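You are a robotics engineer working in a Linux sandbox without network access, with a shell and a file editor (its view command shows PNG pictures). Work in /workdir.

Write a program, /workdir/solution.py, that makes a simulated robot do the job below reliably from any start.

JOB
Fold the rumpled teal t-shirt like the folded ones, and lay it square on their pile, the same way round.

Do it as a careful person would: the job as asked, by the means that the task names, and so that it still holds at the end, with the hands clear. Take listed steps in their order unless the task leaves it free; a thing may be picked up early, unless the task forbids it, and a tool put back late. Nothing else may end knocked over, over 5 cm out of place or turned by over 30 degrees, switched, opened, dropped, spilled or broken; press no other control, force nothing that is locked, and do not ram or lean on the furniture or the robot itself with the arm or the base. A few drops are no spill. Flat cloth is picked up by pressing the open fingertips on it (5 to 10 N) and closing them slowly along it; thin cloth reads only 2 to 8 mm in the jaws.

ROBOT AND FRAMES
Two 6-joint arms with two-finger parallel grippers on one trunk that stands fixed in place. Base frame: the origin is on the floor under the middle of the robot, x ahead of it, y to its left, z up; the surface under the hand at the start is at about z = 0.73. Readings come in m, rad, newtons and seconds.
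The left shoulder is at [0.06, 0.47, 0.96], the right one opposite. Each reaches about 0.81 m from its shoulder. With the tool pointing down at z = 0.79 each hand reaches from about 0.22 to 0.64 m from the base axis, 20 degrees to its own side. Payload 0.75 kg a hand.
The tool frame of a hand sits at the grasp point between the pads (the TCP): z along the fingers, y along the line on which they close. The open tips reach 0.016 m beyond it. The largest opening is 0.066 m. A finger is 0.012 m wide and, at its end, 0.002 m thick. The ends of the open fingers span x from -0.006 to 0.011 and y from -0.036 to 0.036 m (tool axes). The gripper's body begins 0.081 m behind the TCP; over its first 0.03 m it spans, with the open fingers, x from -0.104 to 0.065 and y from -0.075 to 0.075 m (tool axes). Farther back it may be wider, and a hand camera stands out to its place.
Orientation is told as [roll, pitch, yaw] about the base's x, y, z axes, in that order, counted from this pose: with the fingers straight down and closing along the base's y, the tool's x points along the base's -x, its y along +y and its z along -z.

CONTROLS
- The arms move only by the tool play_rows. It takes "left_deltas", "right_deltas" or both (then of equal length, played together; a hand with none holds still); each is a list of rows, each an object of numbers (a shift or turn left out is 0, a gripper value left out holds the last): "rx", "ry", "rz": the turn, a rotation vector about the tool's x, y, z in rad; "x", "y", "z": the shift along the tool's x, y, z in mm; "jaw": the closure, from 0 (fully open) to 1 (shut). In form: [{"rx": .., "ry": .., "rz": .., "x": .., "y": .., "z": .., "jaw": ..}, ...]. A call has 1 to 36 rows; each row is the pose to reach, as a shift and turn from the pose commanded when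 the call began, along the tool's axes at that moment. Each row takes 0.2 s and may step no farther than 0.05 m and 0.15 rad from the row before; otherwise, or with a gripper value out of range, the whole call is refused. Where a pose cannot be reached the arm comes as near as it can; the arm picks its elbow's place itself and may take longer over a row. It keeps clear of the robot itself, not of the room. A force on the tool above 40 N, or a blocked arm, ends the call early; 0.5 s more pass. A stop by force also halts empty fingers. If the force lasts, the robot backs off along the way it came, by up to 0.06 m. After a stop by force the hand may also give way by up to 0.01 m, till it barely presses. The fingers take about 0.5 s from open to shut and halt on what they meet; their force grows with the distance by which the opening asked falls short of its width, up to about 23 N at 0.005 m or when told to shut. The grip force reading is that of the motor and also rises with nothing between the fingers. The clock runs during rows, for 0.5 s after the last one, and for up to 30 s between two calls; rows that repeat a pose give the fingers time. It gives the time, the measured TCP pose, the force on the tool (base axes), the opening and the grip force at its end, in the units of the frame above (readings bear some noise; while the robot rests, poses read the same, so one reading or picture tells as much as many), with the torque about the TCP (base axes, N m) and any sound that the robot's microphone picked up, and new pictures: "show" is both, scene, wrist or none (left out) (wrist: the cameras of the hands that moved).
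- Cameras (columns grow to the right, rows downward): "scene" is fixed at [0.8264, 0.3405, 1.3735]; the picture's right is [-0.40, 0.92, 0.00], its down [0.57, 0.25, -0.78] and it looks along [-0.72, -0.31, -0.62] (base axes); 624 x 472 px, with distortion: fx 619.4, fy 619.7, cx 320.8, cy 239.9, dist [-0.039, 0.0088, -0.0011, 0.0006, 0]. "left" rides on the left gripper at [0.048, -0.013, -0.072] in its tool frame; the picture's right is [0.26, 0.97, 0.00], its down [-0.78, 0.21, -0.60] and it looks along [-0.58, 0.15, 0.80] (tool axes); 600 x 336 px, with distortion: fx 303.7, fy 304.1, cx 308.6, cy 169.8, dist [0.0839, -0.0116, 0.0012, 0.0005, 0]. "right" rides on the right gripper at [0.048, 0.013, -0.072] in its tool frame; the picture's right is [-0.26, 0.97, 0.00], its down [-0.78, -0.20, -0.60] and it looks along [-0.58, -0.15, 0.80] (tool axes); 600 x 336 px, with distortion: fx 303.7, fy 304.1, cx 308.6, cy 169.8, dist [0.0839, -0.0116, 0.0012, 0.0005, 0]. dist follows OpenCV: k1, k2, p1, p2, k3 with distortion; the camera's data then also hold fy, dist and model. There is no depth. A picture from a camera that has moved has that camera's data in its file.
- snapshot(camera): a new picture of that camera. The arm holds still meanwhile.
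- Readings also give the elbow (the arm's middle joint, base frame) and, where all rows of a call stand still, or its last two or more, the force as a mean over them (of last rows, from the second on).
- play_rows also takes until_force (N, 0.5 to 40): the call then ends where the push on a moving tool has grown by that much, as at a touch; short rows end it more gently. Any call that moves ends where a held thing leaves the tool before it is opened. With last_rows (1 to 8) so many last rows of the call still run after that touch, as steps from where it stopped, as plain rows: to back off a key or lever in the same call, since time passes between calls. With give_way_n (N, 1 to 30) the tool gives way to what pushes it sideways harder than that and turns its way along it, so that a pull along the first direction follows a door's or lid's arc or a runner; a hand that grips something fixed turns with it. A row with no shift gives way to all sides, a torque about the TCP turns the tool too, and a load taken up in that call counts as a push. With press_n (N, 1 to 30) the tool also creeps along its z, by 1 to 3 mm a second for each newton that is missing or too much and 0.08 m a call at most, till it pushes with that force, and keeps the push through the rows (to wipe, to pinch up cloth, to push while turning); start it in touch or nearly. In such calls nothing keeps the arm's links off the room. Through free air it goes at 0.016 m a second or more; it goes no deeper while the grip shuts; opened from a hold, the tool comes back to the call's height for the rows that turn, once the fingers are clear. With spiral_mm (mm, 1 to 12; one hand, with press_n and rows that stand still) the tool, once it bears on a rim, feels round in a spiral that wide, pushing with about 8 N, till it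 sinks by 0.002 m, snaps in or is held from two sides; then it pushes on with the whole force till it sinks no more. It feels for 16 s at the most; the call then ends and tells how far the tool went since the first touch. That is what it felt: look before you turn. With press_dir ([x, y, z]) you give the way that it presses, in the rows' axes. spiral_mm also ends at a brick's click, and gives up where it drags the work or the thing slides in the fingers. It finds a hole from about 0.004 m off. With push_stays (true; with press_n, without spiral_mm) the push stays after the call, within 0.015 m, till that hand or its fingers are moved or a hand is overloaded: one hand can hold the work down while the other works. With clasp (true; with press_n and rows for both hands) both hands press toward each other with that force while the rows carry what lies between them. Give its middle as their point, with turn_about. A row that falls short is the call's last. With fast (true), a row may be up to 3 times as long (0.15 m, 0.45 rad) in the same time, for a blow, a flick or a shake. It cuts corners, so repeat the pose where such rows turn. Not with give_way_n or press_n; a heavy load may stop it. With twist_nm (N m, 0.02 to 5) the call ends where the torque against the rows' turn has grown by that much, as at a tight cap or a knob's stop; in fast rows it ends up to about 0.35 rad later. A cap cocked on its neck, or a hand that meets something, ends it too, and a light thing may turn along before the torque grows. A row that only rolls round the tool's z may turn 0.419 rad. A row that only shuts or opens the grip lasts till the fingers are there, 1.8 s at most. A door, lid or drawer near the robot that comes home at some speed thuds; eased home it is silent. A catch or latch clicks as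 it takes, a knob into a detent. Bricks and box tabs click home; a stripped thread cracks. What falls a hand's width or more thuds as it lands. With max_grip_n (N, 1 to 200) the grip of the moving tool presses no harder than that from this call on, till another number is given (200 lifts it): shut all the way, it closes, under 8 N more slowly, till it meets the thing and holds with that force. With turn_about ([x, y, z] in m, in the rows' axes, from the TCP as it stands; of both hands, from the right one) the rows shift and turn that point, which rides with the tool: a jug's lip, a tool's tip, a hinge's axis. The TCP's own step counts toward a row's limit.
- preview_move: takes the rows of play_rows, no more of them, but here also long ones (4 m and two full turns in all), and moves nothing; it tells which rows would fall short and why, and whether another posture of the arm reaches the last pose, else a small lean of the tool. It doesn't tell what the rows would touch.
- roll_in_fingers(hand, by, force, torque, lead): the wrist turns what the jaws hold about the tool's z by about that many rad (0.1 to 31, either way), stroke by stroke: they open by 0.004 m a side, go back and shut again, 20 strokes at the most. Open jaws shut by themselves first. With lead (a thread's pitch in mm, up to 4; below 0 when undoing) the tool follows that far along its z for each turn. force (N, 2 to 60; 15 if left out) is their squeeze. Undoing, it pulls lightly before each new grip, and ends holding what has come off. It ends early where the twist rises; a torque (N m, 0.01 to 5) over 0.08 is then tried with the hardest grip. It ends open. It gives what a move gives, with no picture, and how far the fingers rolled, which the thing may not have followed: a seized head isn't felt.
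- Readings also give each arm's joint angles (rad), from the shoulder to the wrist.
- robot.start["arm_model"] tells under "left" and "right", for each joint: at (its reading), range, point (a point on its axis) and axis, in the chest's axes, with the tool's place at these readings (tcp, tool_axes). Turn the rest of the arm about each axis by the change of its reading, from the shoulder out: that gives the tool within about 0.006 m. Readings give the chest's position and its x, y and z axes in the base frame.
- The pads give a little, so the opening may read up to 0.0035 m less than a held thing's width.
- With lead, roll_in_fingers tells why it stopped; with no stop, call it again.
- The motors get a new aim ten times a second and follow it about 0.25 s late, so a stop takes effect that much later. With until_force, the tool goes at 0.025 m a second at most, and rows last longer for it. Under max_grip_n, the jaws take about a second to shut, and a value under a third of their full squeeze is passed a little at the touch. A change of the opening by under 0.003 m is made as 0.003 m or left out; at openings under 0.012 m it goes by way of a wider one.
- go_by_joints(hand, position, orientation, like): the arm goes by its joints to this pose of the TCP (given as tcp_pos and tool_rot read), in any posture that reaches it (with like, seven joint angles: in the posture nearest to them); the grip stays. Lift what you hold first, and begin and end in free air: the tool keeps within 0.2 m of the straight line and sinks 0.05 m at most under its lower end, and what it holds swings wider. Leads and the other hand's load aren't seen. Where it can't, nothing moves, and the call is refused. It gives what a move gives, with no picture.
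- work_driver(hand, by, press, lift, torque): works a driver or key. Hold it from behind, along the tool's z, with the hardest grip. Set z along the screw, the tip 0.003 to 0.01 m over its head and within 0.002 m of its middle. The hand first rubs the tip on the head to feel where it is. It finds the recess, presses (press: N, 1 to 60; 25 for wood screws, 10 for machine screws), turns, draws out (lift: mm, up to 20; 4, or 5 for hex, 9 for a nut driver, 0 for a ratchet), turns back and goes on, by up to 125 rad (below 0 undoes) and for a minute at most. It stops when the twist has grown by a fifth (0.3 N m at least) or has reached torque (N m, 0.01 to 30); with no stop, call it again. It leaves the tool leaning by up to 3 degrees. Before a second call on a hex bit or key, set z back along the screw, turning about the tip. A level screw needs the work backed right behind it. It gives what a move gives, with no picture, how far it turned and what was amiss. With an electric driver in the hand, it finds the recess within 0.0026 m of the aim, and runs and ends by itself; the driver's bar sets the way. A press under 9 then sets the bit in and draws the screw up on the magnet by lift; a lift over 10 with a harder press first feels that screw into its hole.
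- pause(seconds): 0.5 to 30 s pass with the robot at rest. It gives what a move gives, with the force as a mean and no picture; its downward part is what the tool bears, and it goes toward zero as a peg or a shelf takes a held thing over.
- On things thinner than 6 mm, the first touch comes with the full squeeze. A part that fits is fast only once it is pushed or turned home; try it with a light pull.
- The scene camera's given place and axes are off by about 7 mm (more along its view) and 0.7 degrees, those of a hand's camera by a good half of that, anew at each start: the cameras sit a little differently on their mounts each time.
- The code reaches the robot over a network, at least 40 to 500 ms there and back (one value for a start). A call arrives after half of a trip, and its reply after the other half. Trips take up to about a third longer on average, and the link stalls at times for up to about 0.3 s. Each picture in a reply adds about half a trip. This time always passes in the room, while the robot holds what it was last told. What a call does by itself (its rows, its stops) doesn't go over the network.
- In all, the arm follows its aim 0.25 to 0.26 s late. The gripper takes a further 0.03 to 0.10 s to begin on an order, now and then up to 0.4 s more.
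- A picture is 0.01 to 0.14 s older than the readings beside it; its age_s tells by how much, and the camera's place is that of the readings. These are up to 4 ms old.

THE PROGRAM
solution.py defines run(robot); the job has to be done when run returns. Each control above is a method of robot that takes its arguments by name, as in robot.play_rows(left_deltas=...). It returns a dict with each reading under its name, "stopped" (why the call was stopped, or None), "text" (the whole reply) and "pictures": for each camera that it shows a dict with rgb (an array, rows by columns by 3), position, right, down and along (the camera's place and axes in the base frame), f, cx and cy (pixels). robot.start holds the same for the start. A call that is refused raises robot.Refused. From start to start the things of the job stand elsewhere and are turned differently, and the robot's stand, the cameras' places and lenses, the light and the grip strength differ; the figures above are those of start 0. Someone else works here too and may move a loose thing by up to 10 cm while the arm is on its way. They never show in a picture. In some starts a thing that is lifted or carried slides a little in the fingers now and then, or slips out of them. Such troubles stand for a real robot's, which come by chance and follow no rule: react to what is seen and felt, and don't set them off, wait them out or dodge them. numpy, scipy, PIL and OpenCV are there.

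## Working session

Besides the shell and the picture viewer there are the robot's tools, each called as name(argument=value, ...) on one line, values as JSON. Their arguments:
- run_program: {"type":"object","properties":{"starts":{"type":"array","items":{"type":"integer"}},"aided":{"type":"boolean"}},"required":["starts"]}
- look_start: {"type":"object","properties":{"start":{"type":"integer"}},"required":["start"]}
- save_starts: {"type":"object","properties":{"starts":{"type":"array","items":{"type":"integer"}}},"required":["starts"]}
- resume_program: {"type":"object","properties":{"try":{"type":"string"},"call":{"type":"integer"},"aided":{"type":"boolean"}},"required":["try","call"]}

Start 0 reads:
time_s: 0.0
left_tcp_pos: [0.3952, 0.3195, 1.0299]
left_tool_rot: [0.005, 0.007, -0.002]
left_ft_force: [0.0, 0.1, -1.0]
left_moment: [0.0, -0.01, 0.0]
left_gripper_width: 0.066
left_grasp_force: 0.1
left_joint angles: [0.422, 0.037, 0.0, 1.628, -0.002, 1.485, 0.421]
left_elbow: [0.1242, 0.441, 1.2581]
right_tcp_pos: [0.3441, -0.0853, 1.0361]
right_tool_rot: [-0.011, 0.007, 0.0]
right_ft_force: [0.6, 0.8, 1.3]
right_moment: [-0.02, 0.03, 0.04]
right_gripper_width: 0.066
right_grasp_force: 0.2
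right_joint angles: [0.935, 0.443, 0.0, 1.026, 0.0, 1.686, 0.934]
right_elbow: [0.1679, -0.3229, 1.2061]
chest position: [-0.0002, 0.0, 0.96]
chest axes: [[1.0, 0.0, 0.0], [0.0, 1.0, 0.0], [0.0, 0.0, 1.0]]
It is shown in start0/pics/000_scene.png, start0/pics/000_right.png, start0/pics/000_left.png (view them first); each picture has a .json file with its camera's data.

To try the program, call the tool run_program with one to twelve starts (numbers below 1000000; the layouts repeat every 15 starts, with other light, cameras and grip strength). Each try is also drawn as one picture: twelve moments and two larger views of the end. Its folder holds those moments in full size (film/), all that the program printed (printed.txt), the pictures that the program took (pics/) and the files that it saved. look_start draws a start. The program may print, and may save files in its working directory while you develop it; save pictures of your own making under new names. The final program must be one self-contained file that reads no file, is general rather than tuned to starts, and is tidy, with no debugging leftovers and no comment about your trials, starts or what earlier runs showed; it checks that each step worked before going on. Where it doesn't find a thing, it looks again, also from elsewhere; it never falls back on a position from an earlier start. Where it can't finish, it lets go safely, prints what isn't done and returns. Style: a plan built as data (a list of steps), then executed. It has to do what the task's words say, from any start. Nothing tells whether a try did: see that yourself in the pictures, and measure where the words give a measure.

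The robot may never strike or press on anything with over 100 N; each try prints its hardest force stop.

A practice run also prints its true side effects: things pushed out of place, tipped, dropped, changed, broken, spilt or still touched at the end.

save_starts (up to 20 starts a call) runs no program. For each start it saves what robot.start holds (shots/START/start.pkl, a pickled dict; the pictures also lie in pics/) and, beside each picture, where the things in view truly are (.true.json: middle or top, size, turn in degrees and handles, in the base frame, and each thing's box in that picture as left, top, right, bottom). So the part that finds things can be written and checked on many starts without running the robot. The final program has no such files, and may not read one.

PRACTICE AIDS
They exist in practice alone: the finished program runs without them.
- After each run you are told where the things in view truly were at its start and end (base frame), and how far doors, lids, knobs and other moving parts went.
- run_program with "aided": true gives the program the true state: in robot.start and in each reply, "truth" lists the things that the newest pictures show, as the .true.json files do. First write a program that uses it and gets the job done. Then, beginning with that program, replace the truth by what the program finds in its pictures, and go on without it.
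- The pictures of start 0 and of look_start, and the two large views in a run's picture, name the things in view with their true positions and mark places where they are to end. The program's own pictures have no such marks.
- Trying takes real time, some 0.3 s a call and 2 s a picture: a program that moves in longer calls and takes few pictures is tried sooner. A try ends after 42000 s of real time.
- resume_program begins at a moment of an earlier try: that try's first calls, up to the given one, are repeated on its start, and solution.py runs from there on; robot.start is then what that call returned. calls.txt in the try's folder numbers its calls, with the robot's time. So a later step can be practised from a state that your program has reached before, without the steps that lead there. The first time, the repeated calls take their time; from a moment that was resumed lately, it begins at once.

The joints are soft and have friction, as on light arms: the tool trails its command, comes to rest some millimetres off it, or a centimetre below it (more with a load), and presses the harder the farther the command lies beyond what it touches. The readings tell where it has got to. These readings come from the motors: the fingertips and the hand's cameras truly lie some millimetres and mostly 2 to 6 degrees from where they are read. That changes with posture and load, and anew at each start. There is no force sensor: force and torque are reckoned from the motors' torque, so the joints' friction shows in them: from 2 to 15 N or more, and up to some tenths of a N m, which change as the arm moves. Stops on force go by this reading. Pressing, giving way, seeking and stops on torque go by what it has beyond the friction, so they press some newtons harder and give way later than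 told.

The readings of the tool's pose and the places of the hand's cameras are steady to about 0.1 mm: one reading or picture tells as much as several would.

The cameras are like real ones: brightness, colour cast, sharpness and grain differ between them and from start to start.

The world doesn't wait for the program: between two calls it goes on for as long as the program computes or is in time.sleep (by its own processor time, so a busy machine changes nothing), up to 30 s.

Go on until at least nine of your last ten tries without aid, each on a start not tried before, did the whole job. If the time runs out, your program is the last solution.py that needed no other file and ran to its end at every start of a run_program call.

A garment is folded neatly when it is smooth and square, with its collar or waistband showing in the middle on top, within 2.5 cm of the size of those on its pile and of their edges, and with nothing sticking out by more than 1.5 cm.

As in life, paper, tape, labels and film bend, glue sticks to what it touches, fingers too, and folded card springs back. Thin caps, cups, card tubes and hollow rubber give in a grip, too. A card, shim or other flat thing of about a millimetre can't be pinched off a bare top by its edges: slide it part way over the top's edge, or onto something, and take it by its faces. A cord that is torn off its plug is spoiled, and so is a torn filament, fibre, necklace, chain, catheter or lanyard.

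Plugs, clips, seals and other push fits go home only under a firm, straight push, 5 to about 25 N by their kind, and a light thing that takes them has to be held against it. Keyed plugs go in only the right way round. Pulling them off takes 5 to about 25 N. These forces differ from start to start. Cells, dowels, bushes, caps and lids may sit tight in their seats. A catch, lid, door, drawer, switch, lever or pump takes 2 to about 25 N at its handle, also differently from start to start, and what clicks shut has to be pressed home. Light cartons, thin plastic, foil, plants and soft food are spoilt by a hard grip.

```bash
cd /workdir; ls -laR . | head -50; cat start0/pics/*.json; nproc; free -g; python3 -V
```

```text
.:
total 16
drwxr-xr-x  4 agent agent 4096 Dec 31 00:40 .
drwxr-xr-x 22 root  root  4096 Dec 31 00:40 ..
drwxr-xr-x  2 agent agent 4096 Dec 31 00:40 pics
drwxr-xr-x  3 agent agent 4096 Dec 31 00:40 start0

./pics:
total 8
drwxr-xr-x 2 agent agent 4096 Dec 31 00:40 .
drwxr-xr-x 4 agent agent 4096 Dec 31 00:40 ..

./start0:
total 12
drwxr-xr-x 3 agent agent 4096 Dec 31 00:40 .
drwxr-xr-x 4 agent agent 4096 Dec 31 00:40 ..
drwxr-xr-x 2 agent agent 4096 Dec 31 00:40 pics

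./start0/pics:
total 928
drwxr-xr-x 2 agent agent   4096 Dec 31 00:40 .
drwxr-xr-x 3 agent agent   4096 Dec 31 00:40 ..
-rw-r--r-- 1 agent agent    273 Jan  1  1970 000_left.json
-rw-r--r-- 1 agent agent 255997 Jan  1  1970 000_left.png
-rw-r--r-- 1 agent agent    276 Jan  1  1970 000_right.json
-rw-r--r-- 1 agent agent 233456 Jan  1  1970 000_right.png
-rw-r--r-- 1 agent agent    276 Jan  1  1970 000_scene.json
-rw-r--r-- 1 agent agent 438250 Jan  1  1970 000_scene.png
{"position": [0.3474, 0.3059, 1.103], "right": [-0.255, 0.9669, 0.0063], "down": [0.7802, 0.2019, 0.592], "along": [0.5711, 0.1559, -0.8059], "f": 303.7, "cx": 308.6, "cy": 169.8, "fy": 304.1, "dist": [0.0839, -0.0116, 0.0012, 0.0005, 0], "model": "radial", "age_s": 0.034}{"position": [0.2961, -0.0718, 1.1083], "right": [0.2547, 0.9669, -0.0124], "down": [0.7805, -0.198, 0.593], "along": [0.571, -0.1608, -0.8051], "f": 303.7, "cx": 308.6, "cy": 169.8, "fy": 304.1, "dist": [0.0839, -0.0116, 0.0012, 0.0005, 0], "model": "radial", "age_s": 0.054}{"position": [0.8264, 0.3405, 1.3735], "right": [-0.3998, 0.9166, 0.0], "down": [0.5717, 0.2494, -0.7817], "along": [-0.7165, -0.3125, -0.6237], "f": 619.4, "cx": 320.8, "cy": 239.9, "fy": 619.7, "dist": [-0.039, 0.0088, -0.0011, 0.0006, 0], "model": "radial", "age_s": 0.044}2
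               total        used        free      shared  buff/cache   available
Mem:               3           0           3           0           0           3
Swap:              0           0           0
Python 3.13.15
```

View /workdir/start0/pics/000_scene.png

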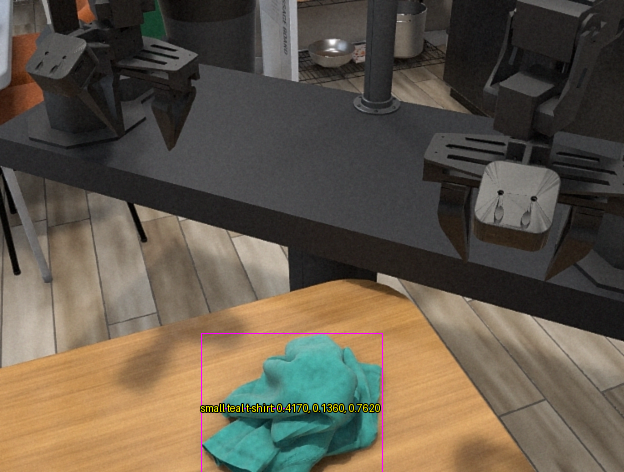

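View /workdir/start0/pics/000_right.png

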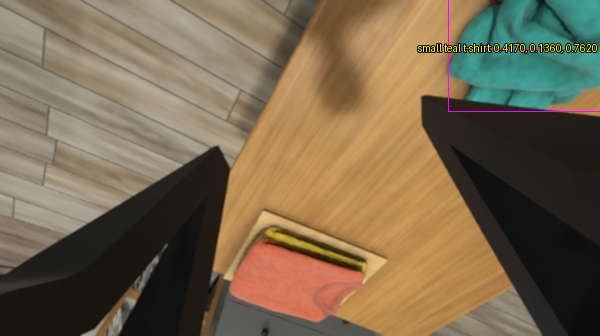

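View /workdir/start0/pics/000_left.png

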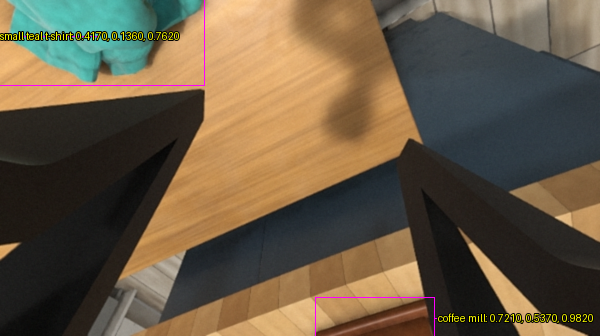

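save_starts(starts=[0,1,2,3,4,5,6,7,8,9,10,11,12,13,14])

```text
shots/0: start.pkl, pics/000_scene.true.json, pics/000_right.true.json, pics/000_left.true.json
shots/1: start.pkl, pics/000_scene.true.json, pics/000_right.true.json, pics/000_left.true.json
shots/2: start.pkl, pics/000_scene.true.json, pics/000_right.true.json, pics/000_left.true.json
shots/3: start.pkl, pics/000_scene.true.json, pics/000_right.true.json, pics/000_left.true.json
shots/4: start.pkl, pics/000_scene.true.json, pics/000_right.true.json, pics/000_left.true.json
shots/5: start.pkl, pics/000_scene.true.json, pics/000_right.true.json, pics/000_left.true.json
shots/6: start.pkl, pics/000_scene.true.json, pics/000_right.true.json, pics/000_left.true.json
shots/7: start.pkl, pics/000_scene.true.json, pics/000_right.true.json, pics/000_left.true.json
shots/8: start.pkl, pics/000_scene.true.json, pics/000_right.true.json, pics/000_left.true.json
shots/9: start.pkl, pics/000_scene.true.json, pics/000_right.true.json, pics/000_left.true.json
shots/10: start.pkl, pics/000_scene.true.json, pics/000_right.true.json, pics/000_left.true.json
shots/11: start.pkl, pics/000_scene.true.json, pics/000_right.true.json, pics/000_left.true.json
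shots/12: start.pkl, pics/000_scene.true.json, pics/000_right.true.json, pics/000_left.true.json
shots/13: start.pkl, pics/000_scene.true.json, pics/000_right.true.json, pics/000_left.true.json
shots/14: start.pkl, pics/000_scene.true.json, pics/000_right.true.json, pics/000_left.true.json
```

look_start(start=1)

```text
time_s: 0.0
left_tcp_pos: [0.4005, 0.3057, 1.0437]
left_tool_rot: [0.005, 0.007, -0.002]
left_ft_force: [-0.2, -0.2, 0.2]
left_moment: [-0.01, 0.0, 0.01]
left_gripper_width: 0.066
left_grasp_force: 0.1
left_joint angles: [0.45, 0.07, 0.0, 1.539, -0.002, 1.541, 0.449]
left_elbow: [0.132, 0.435, 1.2552]
right_tcp_pos: [0.3519, -0.0302, 0.9657]
right_tool_rot: [-0.011, 0.007, 0.002]
right_ft_force: [-0.3, -0.7, -0.2]
right_moment: [0.02, -0.01, -0.02]
right_gripper_width: 0.066
right_grasp_force: 0.0
right_joint angles: [0.984, 0.658, 0.0, 0.899, 0.002, 1.599, 0.981]
right_elbow: [0.1881, -0.278, 1.161]
chest position: [-0.0001, 0.0, 0.96]
chest axes: [[1.0, 0.0004, 0.0], [-0.0004, 1.0, 0.0], [0.0, 0.0, 1.0]]
pictures: runs/002_start1/pics/000_scene.png, runs/002_start1/pics/000_right.png, runs/002_start1/pics/000_left.png
```

```bash
cd /workdir; ls -R shots/0; for i in 0 1; do cat shots/$i/pics/*.true.json; echo; done; python3 -c "
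import pickle
d=pickle.load(open('shots/0/start.pkl','rb'))
for k,v in d.items():
    if k=='pictures':
        for c,p in v.items(): print(c,{a:(b if a!='rgb' else b.shape) for a,b in p.items()})
    else: print(k,repr(v))
"; pip list 2>/dev/null
```

```text
shots/0:
pics
start.pkl

shots/0/pics:
000_left.json
000_left.png
000_left.true.json
000_right.json
000_right.png
000_right.true.json
000_scene.json
000_scene.png
000_scene.true.json
{"time_s": 0.0, "things": [{"name": "small teal t-shirt", "centre": [0.417, 0.136, 0.762], "corners": [[0.304, 0.142, 0.734], [0.508, 0.048, 0.738], [0.526, 0.136, 0.732], [0.312, 0.198, 0.733]], "top_z": 0.841, "own_corners": [[0.346, 0.1, 0.731], [0.409, 0.137, 0.731], [0.502, 0.066, 0.731], [0.335, 0.184, 0.731]], "lies_open": 0.2, "neck": [0.503, 0.15, 0.735], "box": [-5, -10, 204, 85]}, {"name": "coffee mill", "centre": [0.721, 0.537, 0.982], "size": [0.15, 0.15, 0.165], "yaw": 45.0, "tilt": 0, "foot_top_z": [0.9, 1.065], "box": [315, 297, 434, 343]}]}{"time_s": 0.0, "things": [{"name": "small teal t-shirt", "centre": [0.417, 0.136, 0.762], "corners": [[0.304, 0.142, 0.734], [0.508, 0.048, 0.738], [0.526, 0.136, 0.732], [0.312, 0.198, 0.733]], "top_z": 0.841, "own_corners": [[0.346, 0.1, 0.731], [0.409, 0.137, 0.731], [0.502, 0.066, 0.731], [0.335, 0.184, 0.731]], "lies_open": 0.2, "neck": [0.503, 0.15, 0.735], "box": [448, -11, 636, 111]}, {"name": "coffee mill", "centre": [0.721, 0.537, 0.982], "size": [0.15, 0.15, 0.165], "yaw": 45.0, "tilt": 0, "foot_top_z": [0.9, 1.065]}]}{"time_s": 0.0, "things": [{"name": "small teal t-shirt", "centre": [0.417, 0.136, 0.762], "corners": [[0.304, 0.142, 0.734], [0.508, 0.048, 0.738], [0.526, 0.136, 0.732], [0.312, 0.198, 0.733]], "top_z": 0.841, "own_corners": [[0.346, 0.1, 0.731], [0.409, 0.137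, 0.731], [0.502, 0.066, 0.731], [0.335, 0.184, 0.731]], "lies_open": 0.2, "neck": [0.503, 0.15, 0.735], "box": [201, 333, 382, 486]}, {"name": "coffee mill", "centre": [0.721, 0.537, 0.982], "size": [0.15, 0.15, 0.165], "yaw": 45.0, "tilt": 0, "foot_top_z": [0.9, 1.065]}]}
{"time_s": 0.0, "things": [{"name": "small teal t-shirt", "centre": [0.434, 0.141, 0.762], "corners": [[0.343, 0.207, 0.734], [0.463, 0.017, 0.738], [0.526, 0.082, 0.732], [0.38, 0.25, 0.733]], "top_z": 0.841, "own_corners": [[0.355, 0.149, 0.731], [0.428, 0.145, 0.731], [0.468, 0.036, 0.731], [0.392, 0.226, 0.731]], "lies_open": 0.21, "neck": [0.514, 0.105, 0.735], "box": [0, -10, 238, 84]}, {"name": "folded orange t-shirt", "centre": [0.421, -0.361, 0.769], "size": [0.189, 0.229, 0.021], "yaw": -91.0, "tilt": 0, "foot_top_z": [0.759, 0.78]}, {"name": "folded yellow t-shirt", "centre": [0.431, -0.36, 0.748], "size": [0.189, 0.229, 0.021], "yaw": -94.0, "tilt": 0, "foot_top_z": [0.736, 0.76]}, {"name": "linen board", "centre": [0.426, -0.357, 0.734], "size": [0.21, 0.25, 0.008], "yaw": -92.0, "tilt": 0, "foot_top_z": [0.73, 0.738]}]}{"time_s": 0.0, "things": [{"name": "small teal t-shirt", "centre": [0.434, 0.141, 0.762], "corners": [[0.343, 0.207, 0.734], [0.463, 0.017, 0.738], [0.526, 0.082, 0.732], [0.38, 0.25, 0.733]], "top_z": 0.841, "own_corners": [[0.355, 0.149, 0.731], [0.428, 0.145, 0.731], [0.468, 0.036, 0.731], [0.392, 0.226, 0.731]], "lies_open": 0.21, "neck": [0.514, 0.105, 0.735], "box": [374, -11, 636, 171]}, {"name": "folded orange t-shirt", "centre": [0.421, -0.361, 0.769], "size": [0.189, 0.229, 0.021], "yaw": -91.0, "tilt": 0, "foot_top_z": [0.759, 0.78], "box": [-15, 49, 121, 245]}, {"name": "folded yellow t-shirt", "centre": [0.431, -0.36, 0.748], "size": [0.189, 0.229, 0.021], "yaw":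 -94.0, "tilt": 0, "foot_top_z": [0.736, 0.76], "box": [4, 51, 136, 196]}, {"name": "linen board", "centre": [0.426, -0.357, 0.734], "size": [0.21, 0.25, 0.008], "yaw": -92.0, "tilt": 0, "foot_top_z": [0.73, 0.738], "box": [-16, 15, 155, 187]}]}{"time_s": 0.0, "things": [{"name": "small teal t-shirt", "centre": [0.434, 0.141, 0.762], "corners": [[0.343, 0.207, 0.734], [0.463, 0.017, 0.738], [0.526, 0.082, 0.732], [0.38, 0.25, 0.733]], "top_z": 0.841, "own_corners": [[0.355, 0.149, 0.731], [0.428, 0.145, 0.731], [0.468, 0.036, 0.731], [0.392, 0.226, 0.731]], "lies_open": 0.21, "neck": [0.514, 0.105, 0.735], "box": [172, 361, 374, 486]}, {"name": "folded orange t-shirt", "centre": [0.421, -0.361, 0.769], "size": [0.189, 0.229, 0.021], "yaw": -91.0, "tilt": 0, "foot_top_z": [0.759, 0.78], "box": [-4, 163, 123, 281]}, {"name": "folded yellow t-shirt", "centre": [0.431, -0.36, 0.748], "size": [0.189, 0.229, 0.021], "yaw": -94.0, "tilt": 0, "foot_top_z": [0.736, 0.76], "box": [-4, 213, 126, 295]}, {"name": "linen board", "centre": [0.426, -0.357, 0.734], "size": [0.21, 0.25, 0.008], "yaw": -92.0, "tilt": 0, "foot_top_z": [0.73, 0.738], "box": [-4, 208, 147, 322]}]}
stopped None
text 'time_s: 0.0\nleft_tcp_pos: [0.3952, 0.3195, 1.0299]\nleft_tool_rot: [0.005, 0.007, -0.002]\nleft_ft_force: [0.0, 0.1, -1.0]\nleft_moment: [0.0, -0.01, 0.0]\nleft_gripper_width: 0.066\nleft_grasp_force: 0.1\nleft_joint angles: [0.422, 0.037, 0.0, 1.628, -0.002, 1.485, 0.421]\nleft_elbow: [0.1242, 0.441, 1.2581]\nright_tcp_pos: [0.3441, -0.0853, 1.0361]\nright_tool_rot: [-0.011, 0.007, 0.0]\nright_ft_force: [0.6, 0.8, 1.3]\nright_moment: [-0.02, 0.03, 0.04]\nright_gripper_width: 0.066\nright_grasp_force: 0.2\nright_joint angles: [0.935, 0.443, 0.0, 1.026, 0.0, 1.686, 0.934]\nright_elbow: [0.1679, -0.3229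, 1.2061]\nchest position: [-0.0002, 0.0, 0.96]\nchest axes: [[1.0, 0.0, 0.0], [0.0, 1.0, 0.0], [0.0, 0.0, 1.0]]'
time_s 0.0
left_tcp_pos [0.3952, 0.3195, 1.0299]
left_tool_rot [0.005, 0.007, -0.002]
left_ft_force [0.0, 0.1, -1.0]
left_moment [0.0, -0.01, 0.0]
left_gripper_width 0.066
left_grasp_force 0.1
left_joint angles [0.422, 0.037, 0.0, 1.628, -0.002, 1.485, 0.421]
left_elbow [0.1242, 0.441, 1.2581]
right_tcp_pos [0.3441, -0.0853, 1.0361]
right_tool_rot [-0.011, 0.007, 0.0]
right_ft_force [0.6, 0.8, 1.3]
right_moment [-0.02, 0.03, 0.04]
right_gripper_width 0.066
right_grasp_force 0.2
right_joint angles [0.935, 0.443, 0.0, 1.026, 0.0, 1.686, 0.934]
right_elbow [0.1679, -0.3229, 1.2061]
chest position [-0.0002, 0.0, 0.96]
chest axes [[1.0, 0.0, 0.0], [0.0, 1.0, 0.0], [0.0, 0.0, 1.0]]
scene {'position': array([0.8264, 0.3405, 1.3735]), 'right': array([-0.3998,  0.9166,  0.    ]), 'down': array([ 0.5717,  0.2494, -0.7817]), 'along': array([-0.7165, -0.3125, -0.6237]), 'f': 619.4, 'cx': 320.8, 'cy': 239.9, 'fy': 619.7, 'dist': array([-0.039 ,  0.0088, -0.0011,  0.0006,  0.    ]), 'model': 'radial', 'age_s': 0.044, 'rgb': (472, 624, 3)}
right {'position': array([ 0.2961, -0.0718,  1.1083]), 'right': array([ 0.2547,  0.9669, -0.0124]), 'down': array([ 0.7805, -0.198 ,  0.593 ]), 'along': array([ 0.571 , -0.1608, -0.8051]), 'f': 303.7, 'cx': 308.6, 'cy': 169.8, 'fy': 304.1, 'dist': array([ 0.0839, -0.0116,  0.0012,  0.0005,  0.    ]), 'model': 'radial', 'age_s': 0.054, 'rgb': (336, 600, 3)}
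left {'position': array([0.3474, 0.3059, 1.103 ]), 'right': array([-0.255 ,  0.9669,  0.0063]), 'down': array([0.7802, 0.2019, 0.592 ]), 'along': array([ 0.5711,  0.1559, -0.8059]), 'f': 303.7, 'cx': 308.6, 'cy': 169.8, 'fy': 304.1, 'dist': array([ 0.0839, -0.0116,  0.0012,  0.0005,  0.    ]), 'model': 'radial', 'age_s': 0.034, 'rgb': (336, 600, 3)}
arm_model {'left': {'at': [0.42307, 0.03595, 0.0, 1.62857, -0.00105, 1.48597, 0.42028], 'range': [[-3.05433, 3.05433], [-1.81514, 1.22173], [0.0, 0.0], [0.03491, 3.10669], [-3.05433, 3.05433], [-1.8326, 2.19911], [-3.05433, 3.05433]], 'point': [[0.06, 0.47, -0.048], [0.06, 0.47, 0.0], [0.06, 0.47, 0.0], [0.1241, 0.4411, 0.2977], [0.3056, 0.3594, 0.279], [0.3964, 0.3185, 0.2696], [0.3956, 0.319, 0.1649]], 'axis': [[0.0, 0.0, -1.0], [0.4106, 0.9118, 0.0], [0.0, 0.0, 0.0], [0.4106, 0.9118, 0.0], [-0.9078, 0.4088, 0.0935], [0.4106, 0.9118, 0.001], [0.0077, -0.0046, 1.0]], 'slides': [False, False, False, False, False, False, False], 'tcp': [0.395, 0.3194, 0.0699], 'tool_axes': [[-1.0, 0.002, 0.0069], [0.0021, 1.0, 0.0046], [-0.0069, 0.0046, -1.0]]}, 'right': {'at': [0.93515, 0.44279, 0.0, 1.02713, -0.00017, 1.68529, 0.93393], 'range': [[-3.05433, 3.05433], [-1.81514, 1.22173], [0.0, 0.0], [0.03491, 3.10669], [-3.05433, 3.05433], [-1.8326, 2.19911], [-3.05433, 3.05433]], 'point': [[0.06, -0.47, -0.0481], [0.06, -0.47, 0.0], [0.06, -0.47, 0.0], [0.1683, -0.3233, 0.2456], [0.2864, -0.1632, 0.2657], [0.3455, -0.0831, 0.2758], [0.3446, -0.0843, 0.1711]], 'axis': [[0.0, 0.0, 1.0], [-0.8047, 0.5937, 0.0], [0.0, 0.0, 0.0], [-0.8047, 0.5937, 0.0], [0.5907, 0.8006, 0.1009], [-0.8047, 0.5937, -0.0001], [-0.0079, -0.0109, -0.9999]], 'slides': [False, False, False, False, False, False, False], 'tcp': [0.344, -0.0853, 0.0761], 'tool_axes': [[-1.0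, -0.0003, 0.0071], [-0.0004, 0.9999, -0.0109], [-0.0071, -0.0109, -0.9999]]}}
```

```bash
cd /workdir; mkdir -p viz; cat > mont.py <<'E'
import pickle,numpy as np,cv2
for g in range(3):
    rows=[]
    for s in range(g*5,g*5+5):
        d=pickle.load(open(f'shots/{s}/start.pkl','rb'))
        ims=[]
        for c in ['scene','left','right']:
            im=d['pictures'][c]['rgb'][:,:,::-1]
            im=cv2.resize(im,(int(im.shape[1]*300/im.shape[0]),300))
            ims.append(im)
        r=np.hstack(ims).copy(); cv2.putText(r,str(s),(5,25),0,1,(0,0,255),2)
        rows.append(r)
    w=max(r.shape[1] for r in rows)
    rows=[np.pad(r,((0,0),(0,w-r.shape[1]),(0,0))) for r in rows]
    cv2.imwrite(f'viz/m{g}.png',np.vstack(rows))
E
python3 mont.py
```

```text
(no output)
```

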